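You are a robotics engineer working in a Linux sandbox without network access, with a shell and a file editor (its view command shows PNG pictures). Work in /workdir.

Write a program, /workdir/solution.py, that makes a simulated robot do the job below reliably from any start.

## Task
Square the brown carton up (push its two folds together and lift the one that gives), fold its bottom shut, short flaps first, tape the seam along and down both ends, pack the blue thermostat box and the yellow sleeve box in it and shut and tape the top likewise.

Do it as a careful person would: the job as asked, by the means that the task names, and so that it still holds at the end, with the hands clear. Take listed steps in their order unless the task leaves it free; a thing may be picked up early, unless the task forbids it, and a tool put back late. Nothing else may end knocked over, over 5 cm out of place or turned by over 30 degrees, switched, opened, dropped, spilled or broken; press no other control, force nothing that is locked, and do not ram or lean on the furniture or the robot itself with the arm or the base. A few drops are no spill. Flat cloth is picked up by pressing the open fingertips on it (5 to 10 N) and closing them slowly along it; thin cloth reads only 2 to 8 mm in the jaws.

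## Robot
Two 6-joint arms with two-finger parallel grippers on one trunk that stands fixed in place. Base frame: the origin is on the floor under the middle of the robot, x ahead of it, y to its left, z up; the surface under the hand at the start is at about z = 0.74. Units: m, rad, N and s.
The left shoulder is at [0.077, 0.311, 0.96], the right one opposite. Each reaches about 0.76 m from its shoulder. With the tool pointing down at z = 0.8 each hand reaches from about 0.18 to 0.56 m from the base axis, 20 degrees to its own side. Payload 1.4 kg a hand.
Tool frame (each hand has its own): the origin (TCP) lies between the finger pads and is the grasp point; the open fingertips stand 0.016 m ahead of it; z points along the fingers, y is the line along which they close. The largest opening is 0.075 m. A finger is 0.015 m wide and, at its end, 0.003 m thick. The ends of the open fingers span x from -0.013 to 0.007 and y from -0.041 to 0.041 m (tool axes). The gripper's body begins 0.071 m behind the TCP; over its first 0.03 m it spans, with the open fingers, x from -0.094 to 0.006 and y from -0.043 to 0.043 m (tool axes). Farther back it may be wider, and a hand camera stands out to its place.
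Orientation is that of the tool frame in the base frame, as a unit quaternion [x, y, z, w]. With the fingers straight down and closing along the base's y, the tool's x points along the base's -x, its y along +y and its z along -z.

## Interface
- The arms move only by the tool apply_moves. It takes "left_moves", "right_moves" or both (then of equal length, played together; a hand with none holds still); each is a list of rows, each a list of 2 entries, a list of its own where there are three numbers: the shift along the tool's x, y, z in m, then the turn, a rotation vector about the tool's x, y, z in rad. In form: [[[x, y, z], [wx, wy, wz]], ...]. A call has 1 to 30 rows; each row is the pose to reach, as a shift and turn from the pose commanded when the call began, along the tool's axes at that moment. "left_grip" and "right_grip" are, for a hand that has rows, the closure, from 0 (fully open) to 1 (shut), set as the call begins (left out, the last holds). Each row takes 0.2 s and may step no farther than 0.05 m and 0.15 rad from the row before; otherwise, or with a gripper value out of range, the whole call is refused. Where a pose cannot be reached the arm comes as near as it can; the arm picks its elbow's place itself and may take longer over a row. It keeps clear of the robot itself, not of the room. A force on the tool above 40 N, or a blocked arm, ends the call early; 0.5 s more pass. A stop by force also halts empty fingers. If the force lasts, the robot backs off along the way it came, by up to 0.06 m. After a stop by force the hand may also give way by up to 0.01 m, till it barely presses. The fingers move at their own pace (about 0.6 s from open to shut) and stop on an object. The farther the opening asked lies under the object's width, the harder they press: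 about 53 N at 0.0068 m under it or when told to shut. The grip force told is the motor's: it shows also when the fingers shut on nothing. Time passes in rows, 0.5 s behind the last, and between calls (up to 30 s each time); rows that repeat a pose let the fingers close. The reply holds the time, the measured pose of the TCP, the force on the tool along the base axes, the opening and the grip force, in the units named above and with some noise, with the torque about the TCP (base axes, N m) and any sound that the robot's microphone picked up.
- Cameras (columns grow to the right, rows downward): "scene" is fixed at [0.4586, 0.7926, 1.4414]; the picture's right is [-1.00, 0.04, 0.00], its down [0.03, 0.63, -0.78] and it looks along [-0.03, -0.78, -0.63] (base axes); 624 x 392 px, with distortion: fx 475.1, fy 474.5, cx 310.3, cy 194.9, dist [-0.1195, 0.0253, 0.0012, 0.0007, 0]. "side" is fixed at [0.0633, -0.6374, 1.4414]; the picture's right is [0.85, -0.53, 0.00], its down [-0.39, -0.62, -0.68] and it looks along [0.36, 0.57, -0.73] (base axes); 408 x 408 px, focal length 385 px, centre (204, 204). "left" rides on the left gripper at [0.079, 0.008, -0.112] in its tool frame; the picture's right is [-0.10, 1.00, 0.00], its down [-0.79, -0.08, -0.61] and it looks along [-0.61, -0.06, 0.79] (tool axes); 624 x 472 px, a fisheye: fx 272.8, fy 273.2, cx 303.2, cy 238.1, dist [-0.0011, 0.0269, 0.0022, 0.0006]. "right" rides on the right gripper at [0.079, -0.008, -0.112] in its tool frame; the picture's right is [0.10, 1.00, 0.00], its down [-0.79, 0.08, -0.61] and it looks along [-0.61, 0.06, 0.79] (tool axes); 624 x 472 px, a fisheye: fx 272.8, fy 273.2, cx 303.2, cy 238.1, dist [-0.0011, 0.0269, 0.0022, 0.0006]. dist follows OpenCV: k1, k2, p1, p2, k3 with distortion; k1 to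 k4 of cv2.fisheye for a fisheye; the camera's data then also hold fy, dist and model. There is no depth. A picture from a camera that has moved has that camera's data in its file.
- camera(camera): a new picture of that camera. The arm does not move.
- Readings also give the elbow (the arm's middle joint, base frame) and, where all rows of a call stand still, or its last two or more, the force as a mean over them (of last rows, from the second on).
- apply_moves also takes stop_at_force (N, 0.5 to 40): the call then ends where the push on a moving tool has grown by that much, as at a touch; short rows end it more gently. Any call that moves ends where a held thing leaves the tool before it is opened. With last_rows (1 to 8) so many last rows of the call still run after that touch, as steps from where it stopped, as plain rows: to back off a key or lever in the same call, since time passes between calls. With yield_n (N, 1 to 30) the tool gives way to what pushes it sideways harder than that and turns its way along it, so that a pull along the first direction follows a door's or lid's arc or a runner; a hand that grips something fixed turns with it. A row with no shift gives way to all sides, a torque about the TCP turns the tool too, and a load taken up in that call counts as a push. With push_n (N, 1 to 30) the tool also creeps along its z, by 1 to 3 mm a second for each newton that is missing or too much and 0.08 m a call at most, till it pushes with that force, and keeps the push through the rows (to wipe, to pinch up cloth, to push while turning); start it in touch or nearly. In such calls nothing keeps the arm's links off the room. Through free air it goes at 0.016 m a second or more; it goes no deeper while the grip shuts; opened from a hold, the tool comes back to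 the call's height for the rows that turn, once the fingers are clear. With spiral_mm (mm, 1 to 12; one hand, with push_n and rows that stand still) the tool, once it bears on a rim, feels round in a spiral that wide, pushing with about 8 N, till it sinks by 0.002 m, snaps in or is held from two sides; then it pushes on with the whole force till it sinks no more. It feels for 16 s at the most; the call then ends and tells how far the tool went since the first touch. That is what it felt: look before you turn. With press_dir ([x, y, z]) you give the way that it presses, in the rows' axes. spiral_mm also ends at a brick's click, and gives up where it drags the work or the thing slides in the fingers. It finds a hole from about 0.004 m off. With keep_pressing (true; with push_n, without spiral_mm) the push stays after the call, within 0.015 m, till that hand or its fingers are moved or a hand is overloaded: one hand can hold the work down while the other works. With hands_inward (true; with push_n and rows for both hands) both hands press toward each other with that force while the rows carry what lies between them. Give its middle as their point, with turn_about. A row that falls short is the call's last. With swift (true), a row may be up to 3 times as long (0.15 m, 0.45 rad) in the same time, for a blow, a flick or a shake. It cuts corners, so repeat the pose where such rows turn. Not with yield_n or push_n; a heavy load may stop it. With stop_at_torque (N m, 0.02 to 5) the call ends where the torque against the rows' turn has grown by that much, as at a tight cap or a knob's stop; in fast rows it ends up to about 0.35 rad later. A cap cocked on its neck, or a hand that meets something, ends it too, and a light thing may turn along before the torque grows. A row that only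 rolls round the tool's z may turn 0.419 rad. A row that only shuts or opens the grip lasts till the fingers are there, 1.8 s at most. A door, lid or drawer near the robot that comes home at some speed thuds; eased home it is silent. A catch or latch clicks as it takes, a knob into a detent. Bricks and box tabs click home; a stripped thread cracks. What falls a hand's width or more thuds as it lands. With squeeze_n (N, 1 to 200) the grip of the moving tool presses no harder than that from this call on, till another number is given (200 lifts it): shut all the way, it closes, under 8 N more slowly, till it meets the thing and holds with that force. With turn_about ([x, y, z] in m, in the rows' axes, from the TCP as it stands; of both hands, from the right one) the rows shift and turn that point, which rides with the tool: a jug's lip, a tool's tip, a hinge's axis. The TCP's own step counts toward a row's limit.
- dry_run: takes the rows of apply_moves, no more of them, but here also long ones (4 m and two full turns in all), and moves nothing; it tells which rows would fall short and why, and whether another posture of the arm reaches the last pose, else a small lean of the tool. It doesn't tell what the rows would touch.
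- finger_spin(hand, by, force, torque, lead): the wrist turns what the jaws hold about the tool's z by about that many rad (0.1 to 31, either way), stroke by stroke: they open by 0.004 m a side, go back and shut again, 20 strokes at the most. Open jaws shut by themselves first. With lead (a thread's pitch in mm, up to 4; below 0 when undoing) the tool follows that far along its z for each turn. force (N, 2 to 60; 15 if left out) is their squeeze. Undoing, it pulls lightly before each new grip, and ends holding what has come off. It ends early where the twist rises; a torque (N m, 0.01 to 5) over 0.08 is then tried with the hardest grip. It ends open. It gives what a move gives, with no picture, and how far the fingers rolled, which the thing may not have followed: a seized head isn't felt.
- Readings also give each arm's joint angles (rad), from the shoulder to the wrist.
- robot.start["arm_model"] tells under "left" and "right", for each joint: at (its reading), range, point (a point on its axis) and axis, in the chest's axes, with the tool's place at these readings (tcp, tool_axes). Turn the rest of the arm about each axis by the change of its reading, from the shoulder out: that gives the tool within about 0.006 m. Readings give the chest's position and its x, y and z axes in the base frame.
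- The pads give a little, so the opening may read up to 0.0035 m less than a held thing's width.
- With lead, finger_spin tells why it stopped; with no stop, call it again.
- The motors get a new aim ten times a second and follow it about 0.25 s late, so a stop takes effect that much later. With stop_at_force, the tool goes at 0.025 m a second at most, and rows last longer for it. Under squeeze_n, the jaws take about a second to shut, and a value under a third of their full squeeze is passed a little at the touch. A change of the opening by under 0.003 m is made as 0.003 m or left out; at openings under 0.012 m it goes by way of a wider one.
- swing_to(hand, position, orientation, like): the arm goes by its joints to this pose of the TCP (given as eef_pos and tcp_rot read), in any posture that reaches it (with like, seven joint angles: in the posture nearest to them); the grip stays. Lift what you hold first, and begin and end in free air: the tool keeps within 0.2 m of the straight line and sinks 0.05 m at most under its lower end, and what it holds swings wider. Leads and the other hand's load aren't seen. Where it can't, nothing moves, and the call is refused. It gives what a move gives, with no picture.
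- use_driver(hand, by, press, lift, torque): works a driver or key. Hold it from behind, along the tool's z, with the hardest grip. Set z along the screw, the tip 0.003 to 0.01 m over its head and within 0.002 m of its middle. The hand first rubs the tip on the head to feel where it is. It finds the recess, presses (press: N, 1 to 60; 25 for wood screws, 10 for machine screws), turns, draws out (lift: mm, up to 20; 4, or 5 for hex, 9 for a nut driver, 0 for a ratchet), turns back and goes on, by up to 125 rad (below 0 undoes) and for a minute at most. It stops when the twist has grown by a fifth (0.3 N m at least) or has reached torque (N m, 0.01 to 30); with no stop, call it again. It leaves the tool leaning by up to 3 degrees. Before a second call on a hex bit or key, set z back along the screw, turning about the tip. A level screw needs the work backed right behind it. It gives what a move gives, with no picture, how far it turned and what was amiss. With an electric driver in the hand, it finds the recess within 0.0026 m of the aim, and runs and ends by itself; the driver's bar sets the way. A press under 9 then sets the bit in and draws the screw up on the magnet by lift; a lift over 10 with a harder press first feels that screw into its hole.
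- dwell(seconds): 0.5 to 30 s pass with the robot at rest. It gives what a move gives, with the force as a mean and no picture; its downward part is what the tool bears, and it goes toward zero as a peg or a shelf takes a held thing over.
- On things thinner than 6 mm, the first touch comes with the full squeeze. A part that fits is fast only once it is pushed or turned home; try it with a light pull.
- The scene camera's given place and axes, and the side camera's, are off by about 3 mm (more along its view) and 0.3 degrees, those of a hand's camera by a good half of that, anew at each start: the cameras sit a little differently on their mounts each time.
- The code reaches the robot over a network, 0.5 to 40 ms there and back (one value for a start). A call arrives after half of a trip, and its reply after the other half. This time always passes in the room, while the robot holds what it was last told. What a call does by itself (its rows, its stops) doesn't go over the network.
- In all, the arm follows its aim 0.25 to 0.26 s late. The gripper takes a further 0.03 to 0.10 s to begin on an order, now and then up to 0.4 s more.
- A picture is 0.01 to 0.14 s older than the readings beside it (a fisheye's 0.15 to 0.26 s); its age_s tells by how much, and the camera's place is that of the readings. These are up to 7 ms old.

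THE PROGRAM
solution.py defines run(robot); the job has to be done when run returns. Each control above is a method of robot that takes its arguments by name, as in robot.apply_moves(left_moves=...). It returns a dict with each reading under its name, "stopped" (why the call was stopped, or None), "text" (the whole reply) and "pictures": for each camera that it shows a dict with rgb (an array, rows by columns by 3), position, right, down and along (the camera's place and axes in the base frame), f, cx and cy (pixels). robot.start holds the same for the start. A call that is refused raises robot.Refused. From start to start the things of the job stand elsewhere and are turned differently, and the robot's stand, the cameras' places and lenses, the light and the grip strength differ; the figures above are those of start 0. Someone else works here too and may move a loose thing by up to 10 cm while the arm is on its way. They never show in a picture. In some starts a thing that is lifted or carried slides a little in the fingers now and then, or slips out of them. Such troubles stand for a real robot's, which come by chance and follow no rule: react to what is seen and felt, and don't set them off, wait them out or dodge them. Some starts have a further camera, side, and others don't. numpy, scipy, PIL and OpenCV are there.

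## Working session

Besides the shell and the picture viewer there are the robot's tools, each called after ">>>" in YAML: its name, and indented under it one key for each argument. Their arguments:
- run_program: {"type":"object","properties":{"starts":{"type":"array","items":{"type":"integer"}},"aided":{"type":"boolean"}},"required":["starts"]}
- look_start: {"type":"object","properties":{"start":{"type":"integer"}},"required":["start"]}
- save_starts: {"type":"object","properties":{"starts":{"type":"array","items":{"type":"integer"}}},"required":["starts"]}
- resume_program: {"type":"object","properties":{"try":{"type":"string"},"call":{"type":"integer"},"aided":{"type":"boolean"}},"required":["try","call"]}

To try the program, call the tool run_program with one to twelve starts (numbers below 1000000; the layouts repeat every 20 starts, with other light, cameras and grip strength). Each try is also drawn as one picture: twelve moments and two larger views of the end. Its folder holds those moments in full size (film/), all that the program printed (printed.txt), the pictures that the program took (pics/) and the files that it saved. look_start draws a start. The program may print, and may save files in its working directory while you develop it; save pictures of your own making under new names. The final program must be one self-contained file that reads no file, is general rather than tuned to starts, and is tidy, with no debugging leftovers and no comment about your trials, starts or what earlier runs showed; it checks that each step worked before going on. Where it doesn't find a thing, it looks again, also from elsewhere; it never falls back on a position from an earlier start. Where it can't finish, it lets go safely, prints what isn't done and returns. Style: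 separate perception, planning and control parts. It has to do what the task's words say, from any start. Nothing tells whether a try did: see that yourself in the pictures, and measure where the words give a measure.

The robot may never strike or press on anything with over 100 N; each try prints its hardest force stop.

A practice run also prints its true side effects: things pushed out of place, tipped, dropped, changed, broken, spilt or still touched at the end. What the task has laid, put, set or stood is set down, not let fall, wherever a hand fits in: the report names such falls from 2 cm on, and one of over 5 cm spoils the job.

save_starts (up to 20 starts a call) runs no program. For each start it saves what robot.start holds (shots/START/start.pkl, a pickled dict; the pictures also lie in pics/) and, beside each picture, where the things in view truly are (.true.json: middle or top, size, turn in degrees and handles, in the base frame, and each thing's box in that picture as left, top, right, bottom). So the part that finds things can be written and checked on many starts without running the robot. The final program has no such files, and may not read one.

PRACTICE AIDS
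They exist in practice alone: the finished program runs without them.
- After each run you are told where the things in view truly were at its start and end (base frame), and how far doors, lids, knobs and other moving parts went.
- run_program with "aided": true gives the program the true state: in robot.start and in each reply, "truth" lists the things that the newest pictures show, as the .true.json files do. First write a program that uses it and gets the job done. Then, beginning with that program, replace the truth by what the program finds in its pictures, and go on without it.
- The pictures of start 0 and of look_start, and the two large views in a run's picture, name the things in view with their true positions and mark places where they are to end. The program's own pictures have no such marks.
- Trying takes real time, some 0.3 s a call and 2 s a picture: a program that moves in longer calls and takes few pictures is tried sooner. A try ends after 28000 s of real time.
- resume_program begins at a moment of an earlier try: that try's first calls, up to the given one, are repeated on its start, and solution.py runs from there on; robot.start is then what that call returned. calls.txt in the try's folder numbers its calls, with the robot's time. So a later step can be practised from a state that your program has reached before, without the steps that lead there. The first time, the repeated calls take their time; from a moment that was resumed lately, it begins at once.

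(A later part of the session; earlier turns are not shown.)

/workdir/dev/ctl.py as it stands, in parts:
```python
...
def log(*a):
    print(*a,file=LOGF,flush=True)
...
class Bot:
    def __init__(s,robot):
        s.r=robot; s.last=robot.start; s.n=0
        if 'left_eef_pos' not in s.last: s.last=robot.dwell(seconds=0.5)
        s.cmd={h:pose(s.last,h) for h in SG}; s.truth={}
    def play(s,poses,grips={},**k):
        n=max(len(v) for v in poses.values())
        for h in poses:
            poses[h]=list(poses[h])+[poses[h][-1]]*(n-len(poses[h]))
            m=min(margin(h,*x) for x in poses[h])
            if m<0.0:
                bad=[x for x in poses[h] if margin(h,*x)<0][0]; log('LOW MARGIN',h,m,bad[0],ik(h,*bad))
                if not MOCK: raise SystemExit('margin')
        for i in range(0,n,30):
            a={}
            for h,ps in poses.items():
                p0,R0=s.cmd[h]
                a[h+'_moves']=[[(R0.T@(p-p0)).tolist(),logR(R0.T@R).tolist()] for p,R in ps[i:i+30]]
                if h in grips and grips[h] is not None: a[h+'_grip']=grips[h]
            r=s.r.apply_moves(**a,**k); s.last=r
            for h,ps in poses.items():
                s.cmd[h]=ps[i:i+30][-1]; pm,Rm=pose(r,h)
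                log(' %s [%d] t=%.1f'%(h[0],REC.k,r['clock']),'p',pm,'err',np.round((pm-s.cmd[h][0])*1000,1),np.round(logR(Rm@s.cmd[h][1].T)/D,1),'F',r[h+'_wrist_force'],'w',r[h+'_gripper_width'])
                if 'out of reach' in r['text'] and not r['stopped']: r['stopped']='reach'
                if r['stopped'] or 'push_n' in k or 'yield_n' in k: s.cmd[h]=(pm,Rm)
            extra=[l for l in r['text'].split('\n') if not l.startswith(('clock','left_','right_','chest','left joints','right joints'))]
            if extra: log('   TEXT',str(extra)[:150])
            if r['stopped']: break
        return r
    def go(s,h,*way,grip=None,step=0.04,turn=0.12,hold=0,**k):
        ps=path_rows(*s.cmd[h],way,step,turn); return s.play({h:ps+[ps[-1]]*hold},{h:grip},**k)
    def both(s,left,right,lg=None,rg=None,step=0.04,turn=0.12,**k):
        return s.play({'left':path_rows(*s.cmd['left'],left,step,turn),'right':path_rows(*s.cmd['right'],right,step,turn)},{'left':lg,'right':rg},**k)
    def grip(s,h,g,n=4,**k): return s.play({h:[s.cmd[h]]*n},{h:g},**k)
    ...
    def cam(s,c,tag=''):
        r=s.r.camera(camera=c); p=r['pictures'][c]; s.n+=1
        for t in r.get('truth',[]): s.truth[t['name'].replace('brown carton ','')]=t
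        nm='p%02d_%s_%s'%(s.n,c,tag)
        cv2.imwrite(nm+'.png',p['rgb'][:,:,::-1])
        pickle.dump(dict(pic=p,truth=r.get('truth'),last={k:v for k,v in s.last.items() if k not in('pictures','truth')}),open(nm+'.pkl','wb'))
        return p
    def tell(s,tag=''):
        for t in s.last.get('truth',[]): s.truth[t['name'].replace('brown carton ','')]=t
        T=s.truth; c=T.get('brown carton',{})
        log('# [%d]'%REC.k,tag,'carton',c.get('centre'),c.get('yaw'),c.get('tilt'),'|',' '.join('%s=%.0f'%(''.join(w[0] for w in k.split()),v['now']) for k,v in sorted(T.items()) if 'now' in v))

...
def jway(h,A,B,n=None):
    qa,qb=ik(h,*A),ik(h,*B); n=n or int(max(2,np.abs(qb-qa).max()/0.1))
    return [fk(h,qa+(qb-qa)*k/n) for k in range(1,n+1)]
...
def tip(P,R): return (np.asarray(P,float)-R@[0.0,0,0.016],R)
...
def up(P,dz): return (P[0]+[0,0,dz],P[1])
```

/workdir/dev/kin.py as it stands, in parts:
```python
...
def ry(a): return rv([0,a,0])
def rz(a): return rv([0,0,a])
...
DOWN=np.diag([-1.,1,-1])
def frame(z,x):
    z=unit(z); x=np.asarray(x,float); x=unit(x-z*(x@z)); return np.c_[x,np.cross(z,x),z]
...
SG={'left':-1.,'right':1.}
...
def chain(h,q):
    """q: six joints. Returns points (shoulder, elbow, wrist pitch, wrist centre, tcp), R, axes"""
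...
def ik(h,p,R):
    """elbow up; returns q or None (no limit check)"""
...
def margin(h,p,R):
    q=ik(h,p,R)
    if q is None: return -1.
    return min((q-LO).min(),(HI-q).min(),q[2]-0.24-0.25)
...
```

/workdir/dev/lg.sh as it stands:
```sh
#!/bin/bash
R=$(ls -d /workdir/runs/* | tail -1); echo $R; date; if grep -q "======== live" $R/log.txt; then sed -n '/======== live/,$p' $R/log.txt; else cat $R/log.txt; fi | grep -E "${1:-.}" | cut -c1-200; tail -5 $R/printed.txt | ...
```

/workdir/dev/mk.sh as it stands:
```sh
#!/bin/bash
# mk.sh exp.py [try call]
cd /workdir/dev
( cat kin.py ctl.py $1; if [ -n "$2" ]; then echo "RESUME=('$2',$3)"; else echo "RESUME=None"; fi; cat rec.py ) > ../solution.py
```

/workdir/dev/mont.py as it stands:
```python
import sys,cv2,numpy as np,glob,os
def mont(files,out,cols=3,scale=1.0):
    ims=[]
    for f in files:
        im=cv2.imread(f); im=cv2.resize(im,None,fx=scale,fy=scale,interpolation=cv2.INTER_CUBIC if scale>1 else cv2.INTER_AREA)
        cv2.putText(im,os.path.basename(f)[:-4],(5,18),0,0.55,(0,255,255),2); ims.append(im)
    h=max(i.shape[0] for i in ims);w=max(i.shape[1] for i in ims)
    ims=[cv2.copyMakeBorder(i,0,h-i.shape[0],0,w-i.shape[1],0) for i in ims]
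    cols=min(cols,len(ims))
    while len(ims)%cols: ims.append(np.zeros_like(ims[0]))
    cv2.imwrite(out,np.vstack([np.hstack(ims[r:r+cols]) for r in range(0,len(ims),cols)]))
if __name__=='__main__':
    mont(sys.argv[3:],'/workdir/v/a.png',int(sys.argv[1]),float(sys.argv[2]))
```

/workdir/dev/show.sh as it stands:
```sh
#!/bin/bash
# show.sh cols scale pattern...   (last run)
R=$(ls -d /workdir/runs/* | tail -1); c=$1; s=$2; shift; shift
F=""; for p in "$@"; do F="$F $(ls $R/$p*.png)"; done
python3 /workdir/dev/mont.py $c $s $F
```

View /workdir/v/a.png

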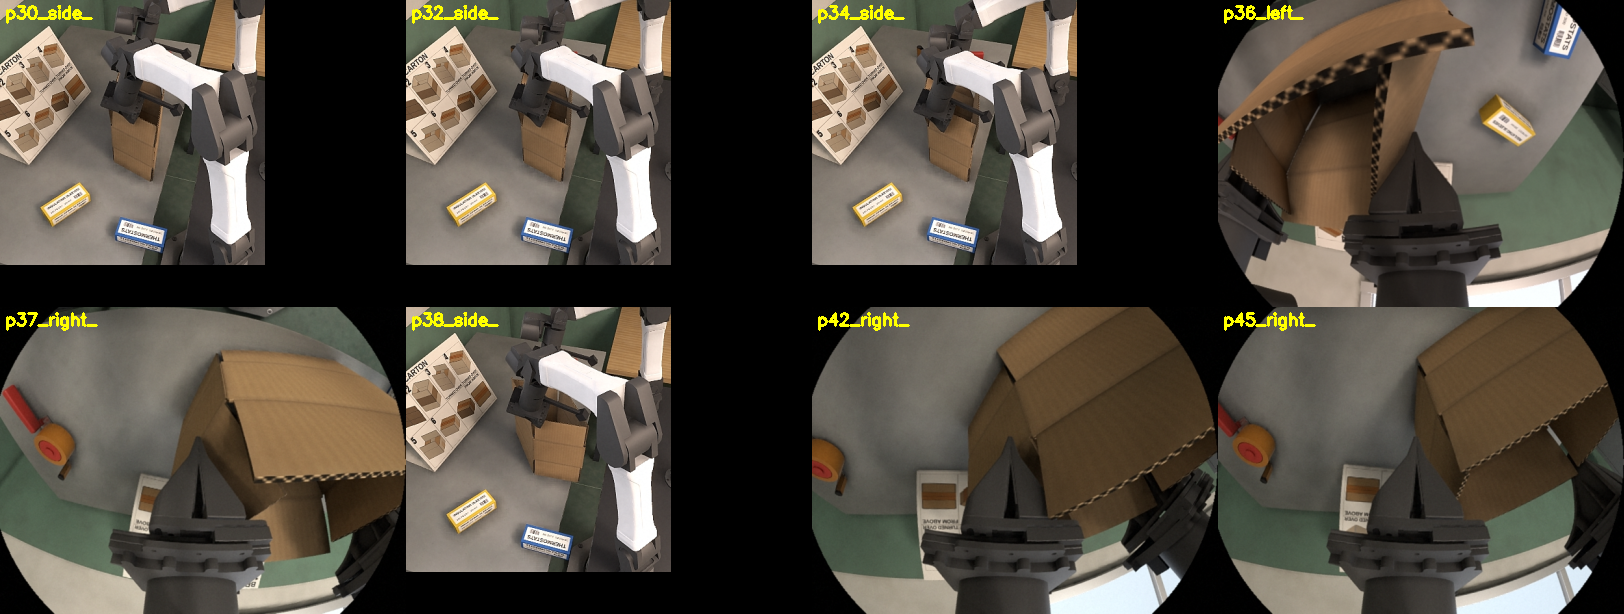

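```bash
cd /workdir/dev
cat > t.py <<'EOF'
exec(open('kin.py').read())
def grasp(E,phi,bend,skew,side):
    Q=ry(phi*D); a=Q[:,0]; w=Q[:,2]
    H=np.array(E)-a*0.176+w*0.15
    Qf=ry((phi+bend)*D); d=Qf[:,0]; n=Qf[:,2]
    z=d*np.cos(skew*D)+np.array([0,1,0])*np.sin(skew*D)
    return H-d*0.062,frame(z,side*np.cross(n,z))
h='right'
for side in (1,-1):
  for skew in (-15,0,15,25,35,45):
    print(side,skew,'start',np.array([margin(h,*grasp([x+.125,y,.74],0,30,skew,side)) for x in (.37,.42) for y in (-.3,-.22,-.15,-.08)]).round(2),
      'mid',np.array([margin(h,*grasp([.33,y,.74],55,0,skew,side)) for y in (-.2,-.1,0)]).round(2),'end',np.array([margin(h,*grasp([x,y,.74],90,-5,skew,side)) for x in (.26,.30) for y in (-.2,-.1,0)]).round(2))
EOF
python3 t.py
```

```text
1 -15 start [-0.05 -0.35 -0.81 -1.04  0.01  0.04 -0.34 -0.63] mid [-0.05 -0.44 -0.67] end [ 0.17 -0.08 -0.28  0.13 -0.05 -1.  ]
1 0 start [ 0.01  0.   -0.22 -0.47  0.02  0.02  0.04 -0.18] mid [ 0.21 -0.18 -0.43] end [ 0.29  0.05 -0.17  0.25  0.09 -0.11]
1 15 start [ 0.09 -0.04 -0.04 -0.09  0.12 -0.    0.03  0.07] mid [ 0.42  0.01 -0.24] end [ 0.38  0.15 -0.09  0.33  0.18 -0.04]
1 25 start [ 0.2  -0.05 -0.09  0.    0.23  0.03  0.01  0.1 ] mid [ 0.54  0.11 -0.15] end [ 0.42  0.2  -0.06  0.37  0.23 -0.01]
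1 35 start [ 0.36  0.   -0.11 -0.06  0.37  0.1   0.02  0.08] mid [ 0.66  0.19 -0.09] end [ 0.44  0.25 -0.05  0.39  0.27 -0.  ]
1 45 start [ 0.35  0.11 -0.09 -0.07  0.33  0.21  0.08  0.1 ] mid [ 0.64  0.24 -0.05] end [ 0.44  0.28 -0.06  0.4   0.3  -0.01]
-1 -15 start [0.09 0.39 0.47 0.47 0.12 0.38 0.5  0.48] mid [0.46 0.29 0.02] end [ 0.15 -0.08 -1.    0.08 -0.3  -1.  ]
-1 0 start [0.01 0.16 0.41 0.53 0.02 0.18 0.4  0.61] mid [0.63 0.56 0.42] end [ 0.26  0.16 -1.    0.2   0.05 -1.  ]
-1 15 start [-0.05  0.02  0.17  0.41  0.01  0.05  0.2   0.43] mid [0.74 0.79 0.75] end [0.34 0.35 0.24 0.29 0.27 0.05]
-1 25 start [ 0.04 -0.02  0.05  0.25  0.04  0.    0.1   0.3 ] mid [0.78 0.91 0.94] end [0.38 0.47 0.45 0.33 0.39 0.33]
-1 35 start [-0.4  -0.04 -0.03  0.12  0.06 -0.01  0.03  0.19] mid [0.71 0.82 1.04] end [0.41 0.58 0.65 0.36 0.51 0.55]
-1 45 start [-1.06 -0.04 -0.09  0.02 -0.38  0.   -0.01  0.11] mid [0.58 0.74 0.9 ] end [0.41 0.69 0.84 0.36 0.62 0.75]
```

```bash
cd /workdir/dev; cat > col.py <<'EOF'
def _hand():
    S=[]
    for z in (0.008,-0.01,-0.03,-0.05):
        f=(0.016-z)/0.087; r=0.006+0.012*f
        for x in np.linspace(0.006-r*0.7,-0.013-0.081*f+r,1+int(4*f+0.5)): S.append((x,1,z,r))
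    F=np.array(S)
    B=[(x,y,z,0.02) for x in (-0.074,-0.044,-0.014) for y in (-0.03,0,0.03) for z in (-0.091,)]
    B+=[(-0.044,0,z,0.033) for z in (-0.125,-0.15,-0.175)]+[(0.079,0,-0.112,0.015),(0.055,0,-0.125,0.008),(0.03,0,-0.135,0.008),(0.005,0,-0.145,0.008)]
    return F,np.array(B)
FING,BODY=_hand()
def spheres(h,p,R,w=0.0):
    out=[]
    for s in (1,-1):
        F=FING.copy(); F[:,1]=s*np.minimum(w/2+F[:,3]*0.5,0.045-F[:,3]*0.5); out.append(F)
    T=np.vstack(out+[BODY]); T[:,:3]=p+T[:,:3]@R.T
    q=ik(h,p,R)
    if q is None: return T
    P,_,_=chain(h,q); A=[]
    for a,b,n,r in ((P[3],P[2],3,0.037),(P[2],P[1],7,0.037),(P[1],P[0],7,0.042)):
        A+=[(*(a+(b-a)*t),r) for t in np.linspace(0,1,n)]
    return np.vstack([T,A])
def gap(A,B): return (np.linalg.norm(A[:,None,:3]-B[None,:,:3],axis=-1)-A[:,None,3]-B[None,:,3]).min()
def panel_gap(S,o,u,v):
    d=S[:,:3]-o; a=np.clip(d@u/(u@u),0,1); b=np.clip(d@v/(v@v),0,1)
    return np.linalg.norm(d-a[:,None]*u-b[:,None]*v,axis=1)-S[:,3]
def shelf_gap(S):
    S=S[:-7]; return (np.hypot(np.maximum(S[:,0]-0.14,0),np.maximum(np.maximum(S[:,2]-0.92,0.89-S[:,2]),0))-S[:,3]).min()
EOF
sed -i 's/cat kin.py ctl.py/cat kin.py col.py ctl.py/' mk.sh
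python3 - <<'EOF'
s=open('ctl.py').read()
s=s.replace("""        for i in range(0,n,30):
            a={}""","""        if MOCK:
            g=[gap(*[spheres(h,*(poses[h][i] if h in poses else s.cmd[h]),s.w[h]) for h in SG]) for i in range(n)]
            if min(g)<0.01: log('ARM GAP',REC.k+1,round(min(g),3),int(np.argmin(g)),n)
        for h,g in grips.items():
            if g is not None: s.w[h]=0.075*(1-g)
        for i in range(0,n,30):
            a={}""").replace("s.truth={}\n","s.truth={}; s.w={h:0.075 for h in SG}\n",1)
open('ctl.py','w').write(s)
EOF
cp exp5b.py exp9.py; cat >> exp9.py <<'EOF'
    # live from 35
    c=b.truth['back wall']; C=np.array(c['centre']); C[2]=0.74; Q=rz((b.truth['brown carton']['yaw']+90)*D)
    def st(tag,c='scene'):
        b.cam(c); b.tell(tag)
    def grasp(E,phi,bend,Y=np.eye(3),skew=8,side=-1):
        Q=Y@ry(phi*D); a=Q[:,0]; w=Q[:,2]
        H=np.array(E)-a*0.176+w*0.148
        Qf=Y@ry((phi+bend)*D); d=Qf[:,0]; n=Qf[:,2]
        z=d*np.cos(skew*D)+Y[:,1]*np.sin(skew*D)
        return H-d*0.06,frame(z,side*np.cross(n,z))
    E=W(0.1255,-0.03,0); G=grasp(E,0,32,Q); pre=(G[0]+[-0.035,0,-0.018],G[1])
    b.go('left',tip(W(0,0.26,0.03),RL),tip(W(0,0.32,0.25),RL))
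    b.go('right',(b.cmd['right'][0]+[0,-0.03,0.16],DOWN))
    b.go('right',*jway('right',b.cmd['right'],up(G,0.1)),up(pre,0.06),pre,grip=0); b.cam('right')
    b.go('right',up(G,-0.018),G,step=0.01); b.grip('right',1,5); st('shut')
    ye=-0.13
    b.go('right',*[grasp([xe,y,.74],phi,bend) for xe,y,phi,bend in ((.48,-0.2,20,15),(.36,ye,45,0),(.29,ye,60,0),(.29,ye,75,-3),(.29,ye,90,-5))],step=0.012,turn=0.04); st('B','side')
    Rl=frame([0.25,-0.4,-1],[-1,0,0])
EOF
./mk.sh exp9.py 010_start19 35; python3 mock.py 19 | tail -n +3
```

```text
LOW MARGIN right -0.01827861242177864 [ 0.2693 -0.2373  0.9018] [ 0.8711 -1.0152  3.0726  0.174   2.1155 -1.1013]
LOW MARGIN right -0.017784225894251993 [ 0.2781 -0.2373  0.9018] [ 0.807  -0.9526  3.0721  0.0897  2.0645 -1.1459]
```

```bash
cd /workdir/dev; sed -i 's/E=W(0.1255,-0.03,0)/E=W(0.1255,-0.01,0)/; s/skew=8,side=-1/skew=3,side=-1/; s/ye=-0.13/ye=-0.16/' exp9.py; ./mk.sh exp9.py 010_start19 35; python3 mock.py 19 | tail -n +3
```

```text
(no output)
```

```bash
cd /workdir/dev; cat >> exp9.py <<'EOF'
    yl=ye+0.01+0.105; zr=0.9165
    def fl(a,r=0.062): return tip([0.335,yl-r*np.sin(a*D)+0.004*np.cos(a*D),zr+r*np.cos(a*D)+0.004*np.sin(a*D)],Rl)
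    P=tip([0.36,yl+0.10,0.978],Rl); b.go('left',P); b.cam('left')
    b.go('left',fl(0),step=0.008); st(0,'side'); b.cam('left')
    def arc(a0,a1,r=0.062):
        A=np.linspace(a0,a1,int(abs(a1-a0)/6)+1)[1:]; b.play({'left':[fl(a,r) for a in A]}); st(a1,'side')
    arc(0,30); arc(30,60); arc(60,95); b.cam('left'); arc(95,120,0.055); b.cam('left')
EOF
./mk.sh exp9.py 010_start19 35; python3 mock.py 19 | tail -n +3
```

```text
ARM GAP 50 0.007 4 5
ARM GAP 52 -0.022 4 5
ARM GAP 54 -0.026 0 5
ARM GAP 57 -0.003 0 4
```

```bash
cd /workdir/dev; for v in "0.35,-0.8" "0.5,-0.6" "0.6,-0.4"; do sed -i "s/Rl=frame(\[[-0-9.,]*,-1\],\[-1,0,0\])/Rl=frame([$v,-1],[-1,0,0])/" exp9.py; ./mk.sh exp9.py 010_start19 35; echo $v; python3 mock.py 19 | tail -n +3; done;  sed -i "s/Rl=frame(\[[-0-9.,]*,-1\],\[-1,0,0\])/Rl=frame([0.4,-0.5,-1],[-1,-1,0])/" exp9.py; ./mk.sh exp9.py 010_start19 35; echo $v; python3 mock.py 19 | tail -n +3
```

```text
0.35,-0.8
ARM GAP 54 0.006 1 5

0.5,-0.6
ARM GAP 52 0.009 4 5
ARM GAP 54 0.004 1 5

0.6,-0.4
ARM GAP 54 0.008 1 5

0.6,-0.4
```

>>> resume_program:
  try: "010_start19"
  call: 35
  aided: true

```text
start 19: the program ran to its end; ended at 88 s after 24 calls; force stops 0; side effects: carton left is still touched; carton back bottom is still touched; picture: runs/019_start19/film.png
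truly, at the start (base frame, m): brown carton middle [0.4, -0.152, 0.742], turned -87.0 degrees; blue thermostat box middle [0.406, 0.105, 0.76], turned -89.0 degrees; brown carton inside top [0.356, -0.154, 0.818], turned -87.0 degrees; yellow sleeve box middle [0.52, 0.207, 0.76], turned -124.0 degrees; brown carton left bottom flap middle [0.314, -0.127, 0.748], turned to 0.0 degrees (shut 90.0, open 0.0); brown carton front bottom flap middle [0.312, -0.157, 0.742], turned to 0.0 degrees (shut 90.0, open 0.0); brown carton left wall middle [0.399, -0.122, 0.748], turned to 2.0 degrees (shut 90.0, open 0.0); brown carton back bottom flap middle [0.32, -0.306, 0.751], turned to 0.0 degrees (shut 90.0, open 0.0); brown carton left top flap middle [0.484, -0.118, 0.748], turned to 0.0 degrees (shut 90.0, open 0.0); brown carton back wall middle [0.408, -0.302, 0.751], turned to 178.0 degrees (shut 90.0, open 0.0); brown carton front top flap middle [0.489, -0.147, 0.742], turned to 0.0 degrees (shut 90.0, open 0.0); brown carton right bottom flap middle [0.325, -0.336, 0.744], turned to -0.0 degrees (shut 90.0, open 0.0); brown carton right wall middle [0.41, -0.332, 0.744], turned to 2.0 degrees (shut 90.0, open 0.0); brown carton back top flap middle [0.497, -0.297, 0.751], turned to 0.0 degrees (shut 90.0, open 0.0)
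truly, at the end (base frame, m): brown carton middle [0.313, -0.243, 0.866], turned -87.0 degrees; blue thermostat box middle [0.28, 0.238, 0.76], turned 1.0 degrees; brown carton inside top [0.39, -0.238, 0.911], turned -87.0 degrees; yellow sleeve box middle [0.52, 0.207, 0.76], turned -124.0 degrees; brown carton back bottom flap middle [0.434, -0.15, 0.955], turned to 1.3 degrees (shut 90.0, open 0.0); brown carton left bottom flap middle [0.368, -0.091, 0.951], turned to 1.3 degrees (shut 90.0, open 0.0); brown carton left wall middle [0.367, -0.09, 0.866], turned to 125.0 degrees (shut 90.0, open 0.0); brown carton back wall middle [0.435, -0.15, 0.866], turned to 55.0 degrees (shut 90.0, open 0.0); brown carton front bottom flap middle [0.313, -0.243, 0.955], turned to 0.2 degrees (shut 90.0, open 0.0); brown carton right bottom flap middle [0.381, -0.303, 0.951], turned to -0.4 degrees (shut 90.0, open 0.0); brown carton left top flap middle [0.367, -0.089, 0.782], turned to -1.1 degrees (shut 90.0, open 0.0); brown carton right wall middle [0.381, -0.302, 0.866], turned to 125.0 degrees (shut 90.0, open 0.0); brown carton back top flap middle [0.435, -0.15, 0.778], turned to -0.2 degrees (shut 90.0, open 0.0); brown carton front top flap middle [0.312, -0.243, 0.778], turned to -1.2 degrees (shut 90.0, open 0.0); brown carton right top flap middle [0.381, -0.302, 0.782], turned to 0.6 degrees (shut 90.0, open 0.0); leaflet middle [0.773, -0.123, 0.873], turned -98.0 degrees
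truly, parts that move: brown carton left bottom flap turns from 90 (shut) to 0 (open) degrees: 0 at the start, 0 to 5.5 on the way, 1.3 at the end; brown carton front bottom flap turns from 90 (shut) to 0 (open) degrees: 0 at the start, 0 to 0.2 on the way, 0.2 at the end; brown carton left wall turns from 90 (shut) to 0 (open) degrees: 2 at the start, 2 to 125 on the way, 125 at the end; brown carton back bottom flap turns from 90 (shut) to 0 (open) degrees: 0 at the start, -26.8 to 3.4 on the way, 1.3 at the end; brown carton left top flap turns from 90 (shut) to 0 (open) degrees: 0 at the start, -1.1 to 1.3 on the way, -1.1 at the end; brown carton back wall turns from 90 (shut) to 0 (open) degrees: 178 at the start, 55 to 178 on the way, 55 at the end; brown carton front top flap turns from 90 (shut) to 0 (open) degrees: 0 at the start, -1.2 to 3.8 on the way, -1.2 at the end; brown carton right bottom flap turns from 90 (shut) to 0 (open) degrees: -0 at the start, -0.4 to -0 on the way, -0.4 at the end
```

```bash
cd /workdir/dev; ./lg.sh ; ./show.sh 3 0.7 p15 p17 p18 p20 p24 p26
```

```text
/workdir/runs/019_start19
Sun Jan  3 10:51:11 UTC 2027
======== live from call 35
# [35] rel15 carton [0.401, -0.161, 0.742] -87.0 0 | bbf=0 btf=0 bw=106 fbf=0 ftf=0 lbf=0 ltf=1 lw=74 rbf=-0 rtf=-0 rw=74
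 l [36] t=56.8 p [0.3865 0.1257 0.9999] err [ 2.2 -4.6  0.7] [0.7 0.5 0.5] F [-1.3, -1.1, -2.5] w 0.0
 r [37] t=60.3 p [ 0.4131 -0.44    0.9502] err [-0.5  1.2 -2.6] [-0.3  0.3 -0.2] F [-4.6, 2.1, -2.1] w 0.0
 r [38] t=66.6 p [ 0.2682 -0.217   0.8962] err [-0.1  0.3 -5.6] [-0.7  0.4  0.5] F [-0.6, 0.0, 1.7] w 0.0746
 r [40] t=68.3 p [ 0.3034 -0.2192  0.9153] err [ 0.1 -1.9 -4.5] [-0.3 -0.1 -0.3] F [-0.5, 2.1, -3.6] w 0.0746
 r [41] t=70.3 p [ 0.3069 -0.2174  0.9224] err [ 3.6 -0.1  2.6] [ 2.  -2.2 -1.6] F [-1.9, -1.5, -0.2] w 0.0029
# [42] shut carton [0.4, -0.117, 0.749] -86.0 4 | bbf=-27 btf=0 bw=126 fbf=0 ftf=4 lbf=0 ltf=0 lw=54 rbf=-0 rtf=-0 rw=54
 r [43] t=76.6 p [ 0.4379 -0.1625  0.975 ] err [ 5.1 -2.5 -0.8] [-1.6 -1.9  0.1] F [-6.1, -3.3, -0.7] w 0.0026
# [44] B carton [0.308, -0.076, 0.867] -87.0 90 | bbf=3 btf=-1 bw=121 fbf=0 ftf=2 lbf=0 ltf=-1 lw=59 rbf=-0 rtf=1 rw=59
 l [45] t=78.5 p [0.3559 0.0582 0.9927] err [ 1.3 -3.5  1.2] [ 0.3 -0.4 -0.3] F [-4.5, 2.7, -3.1] w 0.0
 l [47] t=81.6 p [ 0.3314 -0.033   0.9914] err [ 1.8  1.3 -0.6] [1.4 0.3 0.2] F [-3.5, 6.1, -2.9] w 0.0
# [48] 0 carton [0.283, -0.152, 0.867] -87.0 90 | bbf=2 btf=-1 bw=92 fbf=0 ftf=2 lbf=6 ltf=-1 lw=88 rbf=-0 rtf=1 rw=88
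 l [50] t=83.2 p [ 0.3289 -0.0625  0.9825] err [-0.7  3.3 -3.2] [ 2.  1. -0.] F [-3.1, 6.2, -1.3] w 0.0
# [51] 30 carton [0.288, -0.196, 0.866] -87.0 90 | bbf=1 btf=-1 bw=75 fbf=0 ftf=1 lbf=5 ltf=-1 lw=105 rbf=-0 rtf=1 rw=105
 l [52] t=84.7 p [ 0.3251 -0.0827  0.9589] err [-4.5  7.3 -5.5] [ 2.8  1.8 -0.5] F [-1.4, 4.0, 1.2] w 0.0
# [53] 60 carton [0.296, -0.222, 0.866] -87.0 90 | bbf=0 btf=-1 bw=65 fbf=0 ftf=0 lbf=5 ltf=-1 lw=115 rbf=-0 rtf=1 rw=115
 l [54] t=86.3 p [ 0.3287 -0.0987  0.9283] err [-0.9  1.7 -0.3] [ 1.2  1.  -0.3] F [-0.4, 1.4, 2.5] w 0.0
# [55] 95 carton [0.31, -0.241, 0.866] -87.0 90 | bbf=1 btf=-1 bw=56 fbf=0 ftf=-0 lbf=2 ltf=-1 lw=124 rbf=-0 rtf=1 rw=124
 l [57] t=87.7 p [ 0.3341 -0.0977  0.9169] err [ 4.5 -9.8 11. ] [-2.1 -0.4 -0.1] F [1.2, -1.2, 7.5] w 0.0
# [58] 120 carton [0.313, -0.243, 0.866] -87.0 90 | bbf=1 btf=-0 bw=55 fbf=0 ftf=-1 lbf=1 ltf=-1 lw=125 rbf=-0 rtf=1 rw=125
```

View /workdir/v/a.png

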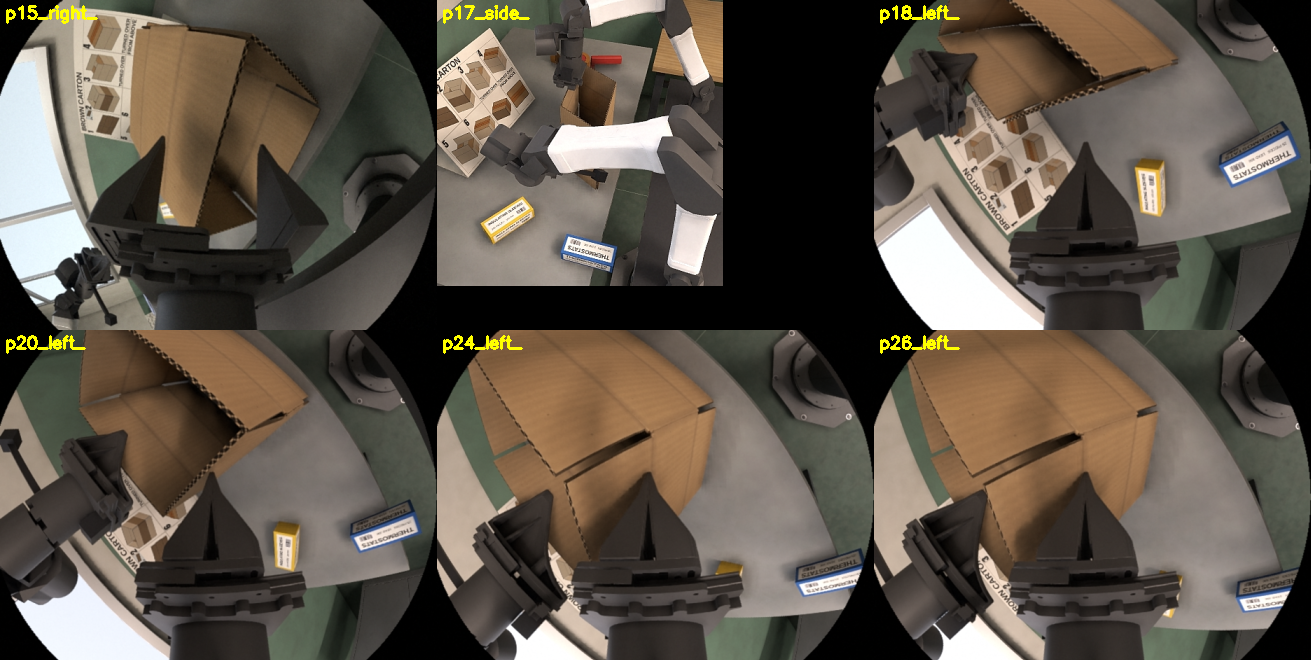

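```bash
cd /workdir/dev; python3 - <<'EOF'
s=open('exp9.py').read()
s=s[:s.index("    def arc(a0,a1,r=0.062)")]
s+='''    # live from 49
    b.go('left',tip([0.335,yl-0.008,0.978],Rl),tip([0.335,yl+0.04,0.978],Rl),step=0.008); st('left off','side')
    b.grip('right',0); b.go('right',(b.cmd['right'][0]+[-0.01,0,0.035],b.cmd['right'][1])); st('free','side')
    T=b.truth; cl=np.array(T['left wall']['centre']); cr=np.array(T['right wall']['centre']); cl[2]=cr[2]=0.9165; log(cl,cr)
    Rl=frame([0.3,-0.2,-1],[-1,0,0]); Rr=frame([0.3,0.2,-1],[-1,0,0])
    def fl(h,a,r=0.06,lag=0.008):
        s=SG[h]; n=np.array([0,s,0]); c=(cl if s<0 else cr)
        return tip(c+n*(r*np.sin(a*D)+(lag-0.006)*np.cos(a*D))+[0,0,r*np.cos(a*D)+0.002*np.sin(a*D)],Rl if s<0 else Rr)
    b.go('right',(fl('right',-40)[0]+[0,-0.03,0.07],Rr))
    b.both([fl('left',-30)],[fl('right',-30)],1,1)
    def arc(a0,a1,r=0.06):
        A=np.linspace(a0,a1,int(abs(a1-a0)/6)+1)[1:]; b.play({h:[fl(h,a,r) for a in A] for h in SG}); st(a1,'side')
    arc(-30,30); arc(30,60); arc(60,90,0.05); b.cam('left'); b.cam('right'); arc(90,20,0.05);  arc(20,110,0.045); arc(110,130,0.04); b.cam('right'); arc(130,20,0.045); b.cam('right')
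'''
open('exp9.py','w').write(s)
EOF
./mk.sh exp9.py 019_start19 49; python3 mock.py 19 | tail -n +3
```

```text
[ 0.354  -0.044   0.9165] [ 0.366  -0.257   0.9165]
```

>>> resume_program:
  try: "019_start19"
  call: 49
  aided: true

```text
start 19: the program ran to its end; ended at 109 s after 25 calls; force stops 0; side effects: none; picture: runs/020_start19/film.png
truly, at the start (base frame, m): brown carton middle [0.4, -0.152, 0.742], turned -87.0 degrees; blue thermostat box middle [0.406, 0.105, 0.76], turned -89.0 degrees; brown carton inside top [0.356, -0.154, 0.818], turned -87.0 degrees; yellow sleeve box middle [0.52, 0.207, 0.76], turned -124.0 degrees; brown carton left bottom flap middle [0.314, -0.127, 0.748], turned to 0.0 degrees (shut 90.0, open 0.0); brown carton front bottom flap middle [0.312, -0.157, 0.742], turned to 0.0 degrees (shut 90.0, open 0.0); brown carton left wall middle [0.399, -0.122, 0.748], turned to 2.0 degrees (shut 90.0, open 0.0); brown carton back bottom flap middle [0.32, -0.306, 0.751], turned to 0.0 degrees (shut 90.0, open 0.0); brown carton left top flap middle [0.484, -0.118, 0.748], turned to 0.0 degrees (shut 90.0, open 0.0); brown carton back wall middle [0.408, -0.302, 0.751], turned to 178.0 degrees (shut 90.0, open 0.0); brown carton front top flap middle [0.489, -0.147, 0.742], turned to 0.0 degrees (shut 90.0, open 0.0); brown carton right bottom flap middle [0.325, -0.336, 0.744], turned to -0.0 degrees (shut 90.0, open 0.0); brown carton right wall middle [0.41, -0.332, 0.744], turned to 2.0 degrees (shut 90.0, open 0.0); brown carton back top flap middle [0.497, -0.297, 0.751], turned to 0.0 degrees (shut 90.0, open 0.0)
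truly, at the end (base frame, m): brown carton middle [0.284, -0.166, 0.866], turned -85.0 degrees; blue thermostat box middle [0.28, 0.238, 0.76], turned 1.0 degrees; brown carton inside top [0.36, -0.159, 0.911], turned -85.0 degrees; yellow sleeve box middle [0.52, 0.207, 0.76], turned -124.0 degrees; brown carton right bottom flap middle [0.368, -0.233, 0.928], turned to 67.9 degrees (shut 90.0, open 0.0); brown carton left bottom flap middle [0.353, -0.087, 0.935], turned to 55.9 degrees (shut 90.0, open 0.0); brown carton right wall middle [0.37, -0.268, 0.866], turned to 87.4 degrees (shut 90.0, open 0.0); brown carton left wall middle [0.351, -0.056, 0.866], turned to 87.4 degrees (shut 90.0, open 0.0); brown carton front bottom flap middle [0.283, -0.166, 0.955], turned to -1.5 degrees (shut 90.0, open 0.0); brown carton back bottom flap middle [0.441, -0.158, 0.955], turned to -5.6 degrees (shut 90.0, open 0.0); brown carton back wall middle [0.437, -0.158, 0.866], turned to 92.6 degrees (shut 90.0, open 0.0); brown carton right top flap middle [0.37, -0.268, 0.782], turned to 0.6 degrees (shut 90.0, open 0.0); brown carton left top flap middle [0.351, -0.055, 0.782], turned to -1.1 degrees (shut 90.0, open 0.0); brown carton front top flap middle [0.284, -0.166, 0.778], turned to 0.4 degrees (shut 90.0, open 0.0); brown carton back top flap middle [0.437, -0.159, 0.778], turned to 0.4 degrees (shut 90.0, open 0.0); red tape gun middle [0.515, -0.572, 0.769], turned 17.0 degrees
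truly, parts that move: brown carton left bottom flap turns from 90 (shut) to 0 (open) degrees: 0 at the start, 0 to 109 on the way, 55.9 at the end; brown carton front bottom flap turns from 90 (shut) to 0 (open) degrees: 0 at the start, -4.8 to 0.2 on the way, -1.5 at the end; brown carton left wall turns from 90 (shut) to 0 (open) degrees: 2 at the start, 2 to 93.7 on the way, 87.4 at the end; brown carton back bottom flap turns from 90 (shut) to 0 (open) degrees: 0 at the start, -26.8 to 3.4 on the way, -5.6 at the end; brown carton left top flap turns from 90 (shut) to 0 (open) degrees: 0 at the start, -1.1 to 1.3 on the way, -1.1 at the end; brown carton back wall turns from 90 (shut) to 0 (open) degrees: 178 at the start, 86.3 to 178 on the way, 92.6 at the end; brown carton front top flap turns from 90 (shut) to 0 (open) degrees: 0 at the start, 0 to 3.8 on the way, 0.4 at the end; brown carton right bottom flap turns from 90 (shut) to 0 (open) degrees: -0 at the start, -0.4 to 131.3 on the way, 67.9 at the end
```

```bash
cd /workdir/dev; ./lg.sh ; ./show.sh 3 0.7 p22 p26 p27 p28 p31 p33
```

```text
/workdir/runs/020_start19
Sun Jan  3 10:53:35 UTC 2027
======== live from call 49
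 l [50] t=84.0 p [ 0.3314 -0.0014  0.9928] err [ 1.8 -3.1  1.3] [0.7 0.4 0.5] F [2.4, -3.7, 1.2] w 0.0
# [51] left off carton [0.284, -0.167, 0.867] -87.0 90 | bbf=2 btf=-1 bw=86 fbf=0 ftf=1 lbf=1 ltf=-1 lw=94 rbf=-0 rtf=1 rw=94
 r [52] t=85.8 p [ 0.4323 -0.161   0.9724] err [-0.5 -1.  -3.4] [-1.1 -0.   0.2] F [3.2, 0.9, 2.0] w 0.0749
 r [53] t=86.5 p [ 0.4222 -0.1592  1.0064] err [-0.6  0.8 -4.4] [-1.1 -0.   0.4] F [1.3, -0.3, -2.1] w 0.0749
# [54] free carton [0.283, -0.16, 0.866] -85.0 90 | bbf=-2 btf=-1 bw=92 fbf=0 ftf=1 lbf=1 ltf=-1 lw=88 rbf=-0 rtf=1 rw=88
[ 0.351  -0.049   0.9165] [ 0.369  -0.262   0.9165]
 r [55] t=89.8 p [ 0.3633 -0.3318  1.0422] err [-1.2  0.2 -4. ] [-0.9  0.5  0.4] F [2.8, -0.2, 2.0] w 0.0749
 l [56] t=91.7 p [ 0.3492 -0.0207  0.9847] err [ 2.7 -3.   2.2] [0.2 0.5 0.6] F [2.3, -1.8, 1.7] w 0.0
 r [56] t=91.7 p [ 0.3608 -0.2905  0.9796] err [-3.7  2.8 -2.9] [-0.6  0.1  0.5] F [3.3, 0.1, 1.8] w 0.0
 l [57] t=94.3 p [ 0.3471 -0.0671  0.9854] err [ 0.6 10.6  0.9] [ 3.3  0.3 -0. ] F [-2.2, 8.3, 1.7] w 0.0
 r [57] t=94.3 p [ 0.3642 -0.2435  0.9809] err [ -0.3 -10.2  -3.6] [-4.  -0.2  0.3] F [-0.5, -5.5, 4.4] w 0.0
# [58] 30 carton [0.283, -0.158, 0.866] -84.0 90 | bbf=-2 btf=-0 bw=97 fbf=-0 ftf=1 lbf=25 ltf=-1 lw=83 rbf=25 rtf=1 rw=83
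 l [59] t=95.8 p [ 0.348  -0.0893  0.9664] err [1.5 9.7 3.1] [2.7 0.1 0. ] F [0.3, 4.1, 6.9] w 0.0
 r [59] t=95.8 p [ 0.3648 -0.2192  0.9596] err [ 0.3 -7.2 -3.7] [-2.9 -0.2  0.4] F [0.1, -5.0, 9.0] w 0.0
# [60] 60 carton [0.284, -0.158, 0.866] -84.0 90 | bbf=-8 btf=0 bw=96 fbf=-5 ftf=0 lbf=52 ltf=-1 lw=84 rbf=63 rtf=1 rw=84
 l [61] t=97.3 p [ 0.3537 -0.1003  0.9367] err [ 7.2 -4.3  3.1] [-0.3 -0.9  0.4] F [4.0, -3.0, 4.4] w 0.0
 r [61] t=97.3 p [ 0.3623 -0.2149  0.93  ] err [-2.2  0.1 -3.6] [-0.8  0.6  0.4] F [-0.6, -0.9, 5.4] w 0.0
# [62] 90 carton [0.286, -0.161, 0.866] -85.0 90 | bbf=-6 btf=0 bw=92 fbf=-1 ftf=0 lbf=83 ltf=-1 lw=88 rbf=99 rtf=1 rw=88
 l [65] t=100.1 p [ 0.3499 -0.0678  0.9785] err [ 3.4 -2.8 -0.7] [0.6 0.2 0.6] F [3.2, -5.0, 2.9] w 0.0
 r [65] t=100.1 p [ 0.3664 -0.2451  0.9746] err [ 1.9  0.9 -4.6] [-1.   0.1 -0.1] F [0.0, 0.2, -1.6] w 0.0
# [66] 20 carton [0.284, -0.162, 0.866] -84.0 90 | bbf=-6 btf=0 bw=94 fbf=-1 ftf=0 lbf=41 ltf=-1 lw=86 rbf=50 rtf=1 rw=86
 l [67] t=103.7 p [ 0.3511 -0.0934  0.9205] err [ 4.6 -5.8  2.5] [-0.4 -0.6  0.3] F [4.0, -4.4, 4.2] w 0.0
 r [67] t=103.7 p [ 0.3647 -0.2217  0.9156] err [ 0.2  1.7 -2.4] [-0.7 -0.   0.1] F [-1.2, 0.7, 5.9] w 0.0
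# [68] 110 carton [0.284, -0.163, 0.866] -85.0 90 | bbf=-6 btf=0 bw=92 fbf=-2 ftf=0 lbf=100 ltf=-1 lw=88 rbf=118 rtf=1 rw=88
 l [69] t=104.8 p [ 0.3531 -0.089   0.9125] err [  6.6 -13.7   5.1] [-2.6 -0.7  0.8] F [3.4, -7.8, 3.8] w 0.0
 r [69] t=104.8 p [ 0.365  -0.2295  0.906 ] err [ 0.5  6.2 -1.4] [ 0.8 -0.  -0. ] F [1.0, 2.5, 4.9] w 0.0
# [70] 130 carton [0.284, -0.163, 0.866] -85.0 90 | bbf=-6 btf=0 bw=92 fbf=-2 ftf=0 lbf=109 ltf=-1 lw=88 rbf=131 rtf=1 rw=88
 l [72] t=109.0 p [ 0.3492 -0.0661  0.9728] err [ 2.7 -2.8 -1.7] [0.7 0.3 0.6] F [4.8, -6.3, 1.9] w 0.0
 r [72] t=109.0 p [ 0.3653 -0.2459  0.9692] err [ 0.8  1.8 -5.3] [-1.   0.1 -0.1] F [0.0, 1.8, -1.8] w 0.0
# [73] 20 carton [0.284, -0.166, 0.866] -85.0 90 | bbf=-6 btf=0 bw=93 fbf=-2 ftf=0 lbf=56 ltf=-1 lw=87 rbf=68 rtf=1 rw=87
```

View /workdir/v/a.png

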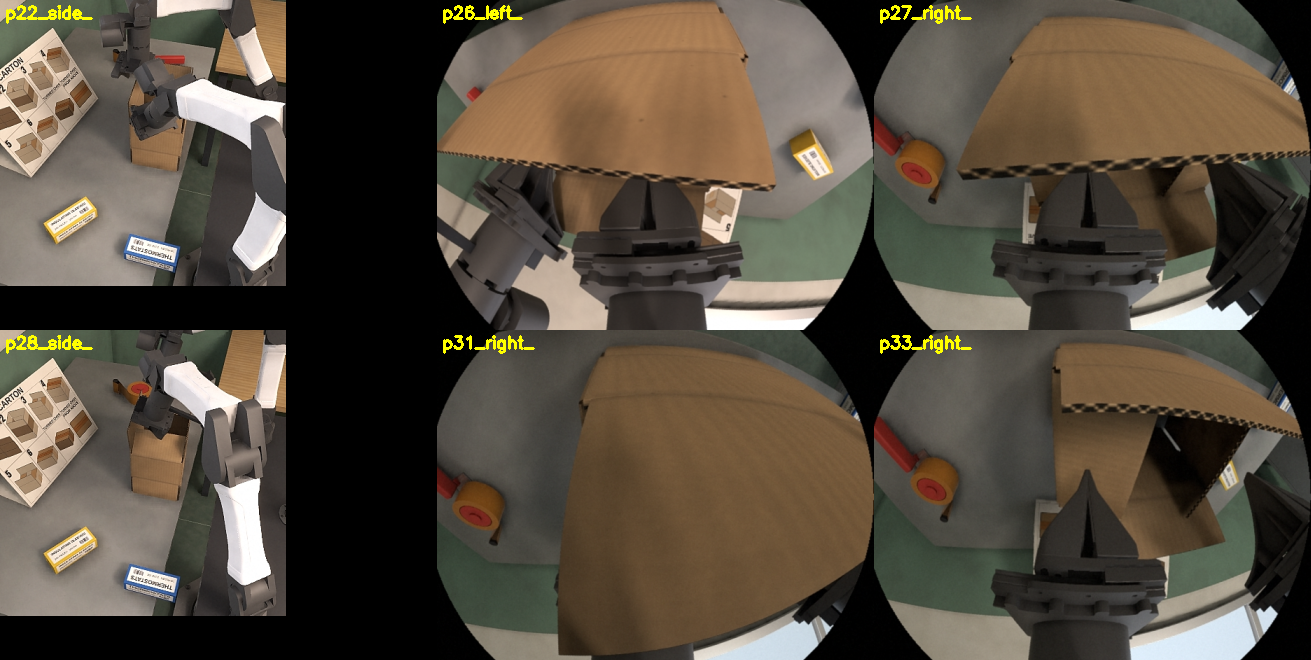

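```bash
cd /workdir/dev
cat >> exp9.py <<'EOF'
    # live from 74
    T=b.truth; cl=np.array(T['left wall']['centre']); cr=np.array(T['right wall']['centre']); cl[2]=cr[2]=0.9165; log(cl,cr)
    Y=rz(5*D); RR={'left':Y@frame([0.15,0,-1],[-1,0,0]),'right':Y@frame([0.15,0,-1],[-1,0,0])}
    def at(h,inw,z): return tip((cl if h=='left' else cr)+Y@[0,SG[h]*inw,z],RR[h])
    b.both([at('left',0,0.05)],[at('right',0,0.05)],0,0)
    b.both([at('left',0.003,0.0),at('left',0.0,-0.025)],[at('right',0.003,0.0),at('right',0.0,-0.025)],step=0.008); st('in','side')
    b.play({h:[b.cmd[h]]*8 for h in SG},{h:1 for h in SG},squeeze_n=15); st('pinch','side')
    b.play({h:[b.cmd[h]]*4 for h in SG},{h:0 for h in SG}); 
    b.both([at('left',0,0.05)],[at('right',0,0.05)],step=0.01); st('out','side'); b.cam('right')
EOF
./mk.sh exp9.py 020_start19 74; python3 mock.py 19 | tail -n +3
```

```text
======== live from call 74
[ 0.351  -0.056   0.9165] [ 0.37   -0.268   0.9165]
LOW MARGIN left -1.0 [ 0.3486 -0.0562  0.9823] None
LOW MARGIN left -0.13629073094085675 [ 0.3487 -0.0566  0.9752] [0.857  0.9438 0.4379 1.6722 1.6913 0.939 ]
LOW MARGIN left -1.0 [ 0.3486 -0.0562  0.9636] [0.8565 0.8811 0.6058 1.5668 1.6912 0.9385]
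```

```bash
cd /workdir/dev; sed -i "s/'left':Y@frame(\[0.15,0,-1\]/'left':Y@frame([0.4,-0.1,-1]/" exp9.py; ./mk.sh exp9.py 020_start19 74; python3 mock.py 19 | tail -n +3
```

```text
======== live from call 74
[ 0.351  -0.056   0.9165] [ 0.37   -0.268   0.9165]
```

>>> resume_program:
  try: "020_start19"
  call: 74
  aided: true

```text
start 19: the program ran to its end; ended at 124 s after 9 calls; force stops 0; side effects: none; picture: runs/021_start19/film.png
truly, at the start (base frame, m): brown carton middle [0.4, -0.152, 0.742], turned -87.0 degrees; blue thermostat box middle [0.406, 0.105, 0.76], turned -89.0 degrees; brown carton inside top [0.356, -0.154, 0.818], turned -87.0 degrees; yellow sleeve box middle [0.52, 0.207, 0.76], turned -124.0 degrees; brown carton left bottom flap middle [0.314, -0.127, 0.748], turned to 0.0 degrees (shut 90.0, open 0.0); brown carton front bottom flap middle [0.312, -0.157, 0.742], turned to 0.0 degrees (shut 90.0, open 0.0); brown carton left wall middle [0.399, -0.122, 0.748], turned to 2.0 degrees (shut 90.0, open 0.0); brown carton back bottom flap middle [0.32, -0.306, 0.751], turned to 0.0 degrees (shut 90.0, open 0.0); brown carton left top flap middle [0.484, -0.118, 0.748], turned to 0.0 degrees (shut 90.0, open 0.0); brown carton back wall middle [0.408, -0.302, 0.751], turned to 178.0 degrees (shut 90.0, open 0.0); brown carton front top flap middle [0.489, -0.147, 0.742], turned to 0.0 degrees (shut 90.0, open 0.0); brown carton right bottom flap middle [0.325, -0.336, 0.744], turned to -0.0 degrees (shut 90.0, open 0.0); brown carton right wall middle [0.41, -0.332, 0.744], turned to 2.0 degrees (shut 90.0, open 0.0); brown carton back top flap middle [0.497, -0.297, 0.751], turned to 0.0 degrees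 (shut 90.0, open 0.0)
truly, at the end (base frame, m): brown carton middle [0.291, -0.176, 0.866], turned -84.0 degrees; blue thermostat box middle [0.28, 0.238, 0.76], turned 1.0 degrees; brown carton inside top [0.367, -0.168, 0.911], turned -84.0 degrees; yellow sleeve box middle [0.52, 0.207, 0.76], turned -124.0 degrees; brown carton right bottom flap middle [0.376, -0.241, 0.907], turned to 99.9 degrees (shut 90.0, open 0.0); brown carton left bottom flap middle [0.359, -0.103, 0.907], turned to 99.0 degrees (shut 90.0, open 0.0); brown carton right wall middle [0.378, -0.278, 0.866], turned to 87.4 degrees (shut 90.0, open 0.0); brown carton left wall middle [0.357, -0.065, 0.866], turned to 87.4 degrees (shut 90.0, open 0.0); brown carton front bottom flap middle [0.29, -0.176, 0.955], turned to -1.4 degrees (shut 90.0, open 0.0); brown carton back bottom flap middle [0.448, -0.167, 0.955], turned to -5.6 degrees (shut 90.0, open 0.0); brown carton back wall middle [0.444, -0.168, 0.866], turned to 92.6 degrees (shut 90.0, open 0.0); brown carton right top flap middle [0.378, -0.278, 0.782], turned to 0.6 degrees (shut 90.0, open 0.0); brown carton left top flap middle [0.357, -0.065, 0.782], turned to -1.1 degrees (shut 90.0, open 0.0); brown carton front top flap middle [0.292, -0.176, 0.778], turned to 1.3 degrees (shut 90.0, open 0.0); brown carton back top flap middle [0.444, -0.168, 0.778], turned to 0.8 degrees (shut 90.0, open 0.0); red tape gun middle [0.515, -0.572, 0.769], turned 17.0 degrees
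truly, parts that move: brown carton left bottom flap turns from 90 (shut) to 0 (open) degrees: 0 at the start, 0 to 172 on the way, 99 at the end; brown carton front bottom flap turns from 90 (shut) to 0 (open) degrees: 0 at the start, -4.8 to 0.2 on the way, -1.4 at the end; brown carton left wall turns from 90 (shut) to 0 (open) degrees: 2 at the start, 2 to 93.7 on the way, 87.4 at the end; brown carton back bottom flap turns from 90 (shut) to 0 (open) degrees: 0 at the start, -8.2 to 2 on the way, -5.6 at the end; brown carton left top flap turns from 90 (shut) to 0 (open) degrees: 0 at the start, -1.1 to 0 on the way, -1.1 at the end; brown carton back wall turns from 90 (shut) to 0 (open) degrees: 178 at the start, 86.3 to 178 on the way, 92.6 at the end; brown carton front top flap turns from 90 (shut) to 0 (open) degrees: 0 at the start, 0 to 1.5 on the way, 1.3 at the end; brown carton right bottom flap turns from 90 (shut) to 0 (open) degrees: -0 at the start, -0.4 to 172 on the way, 99.9 at the end
```

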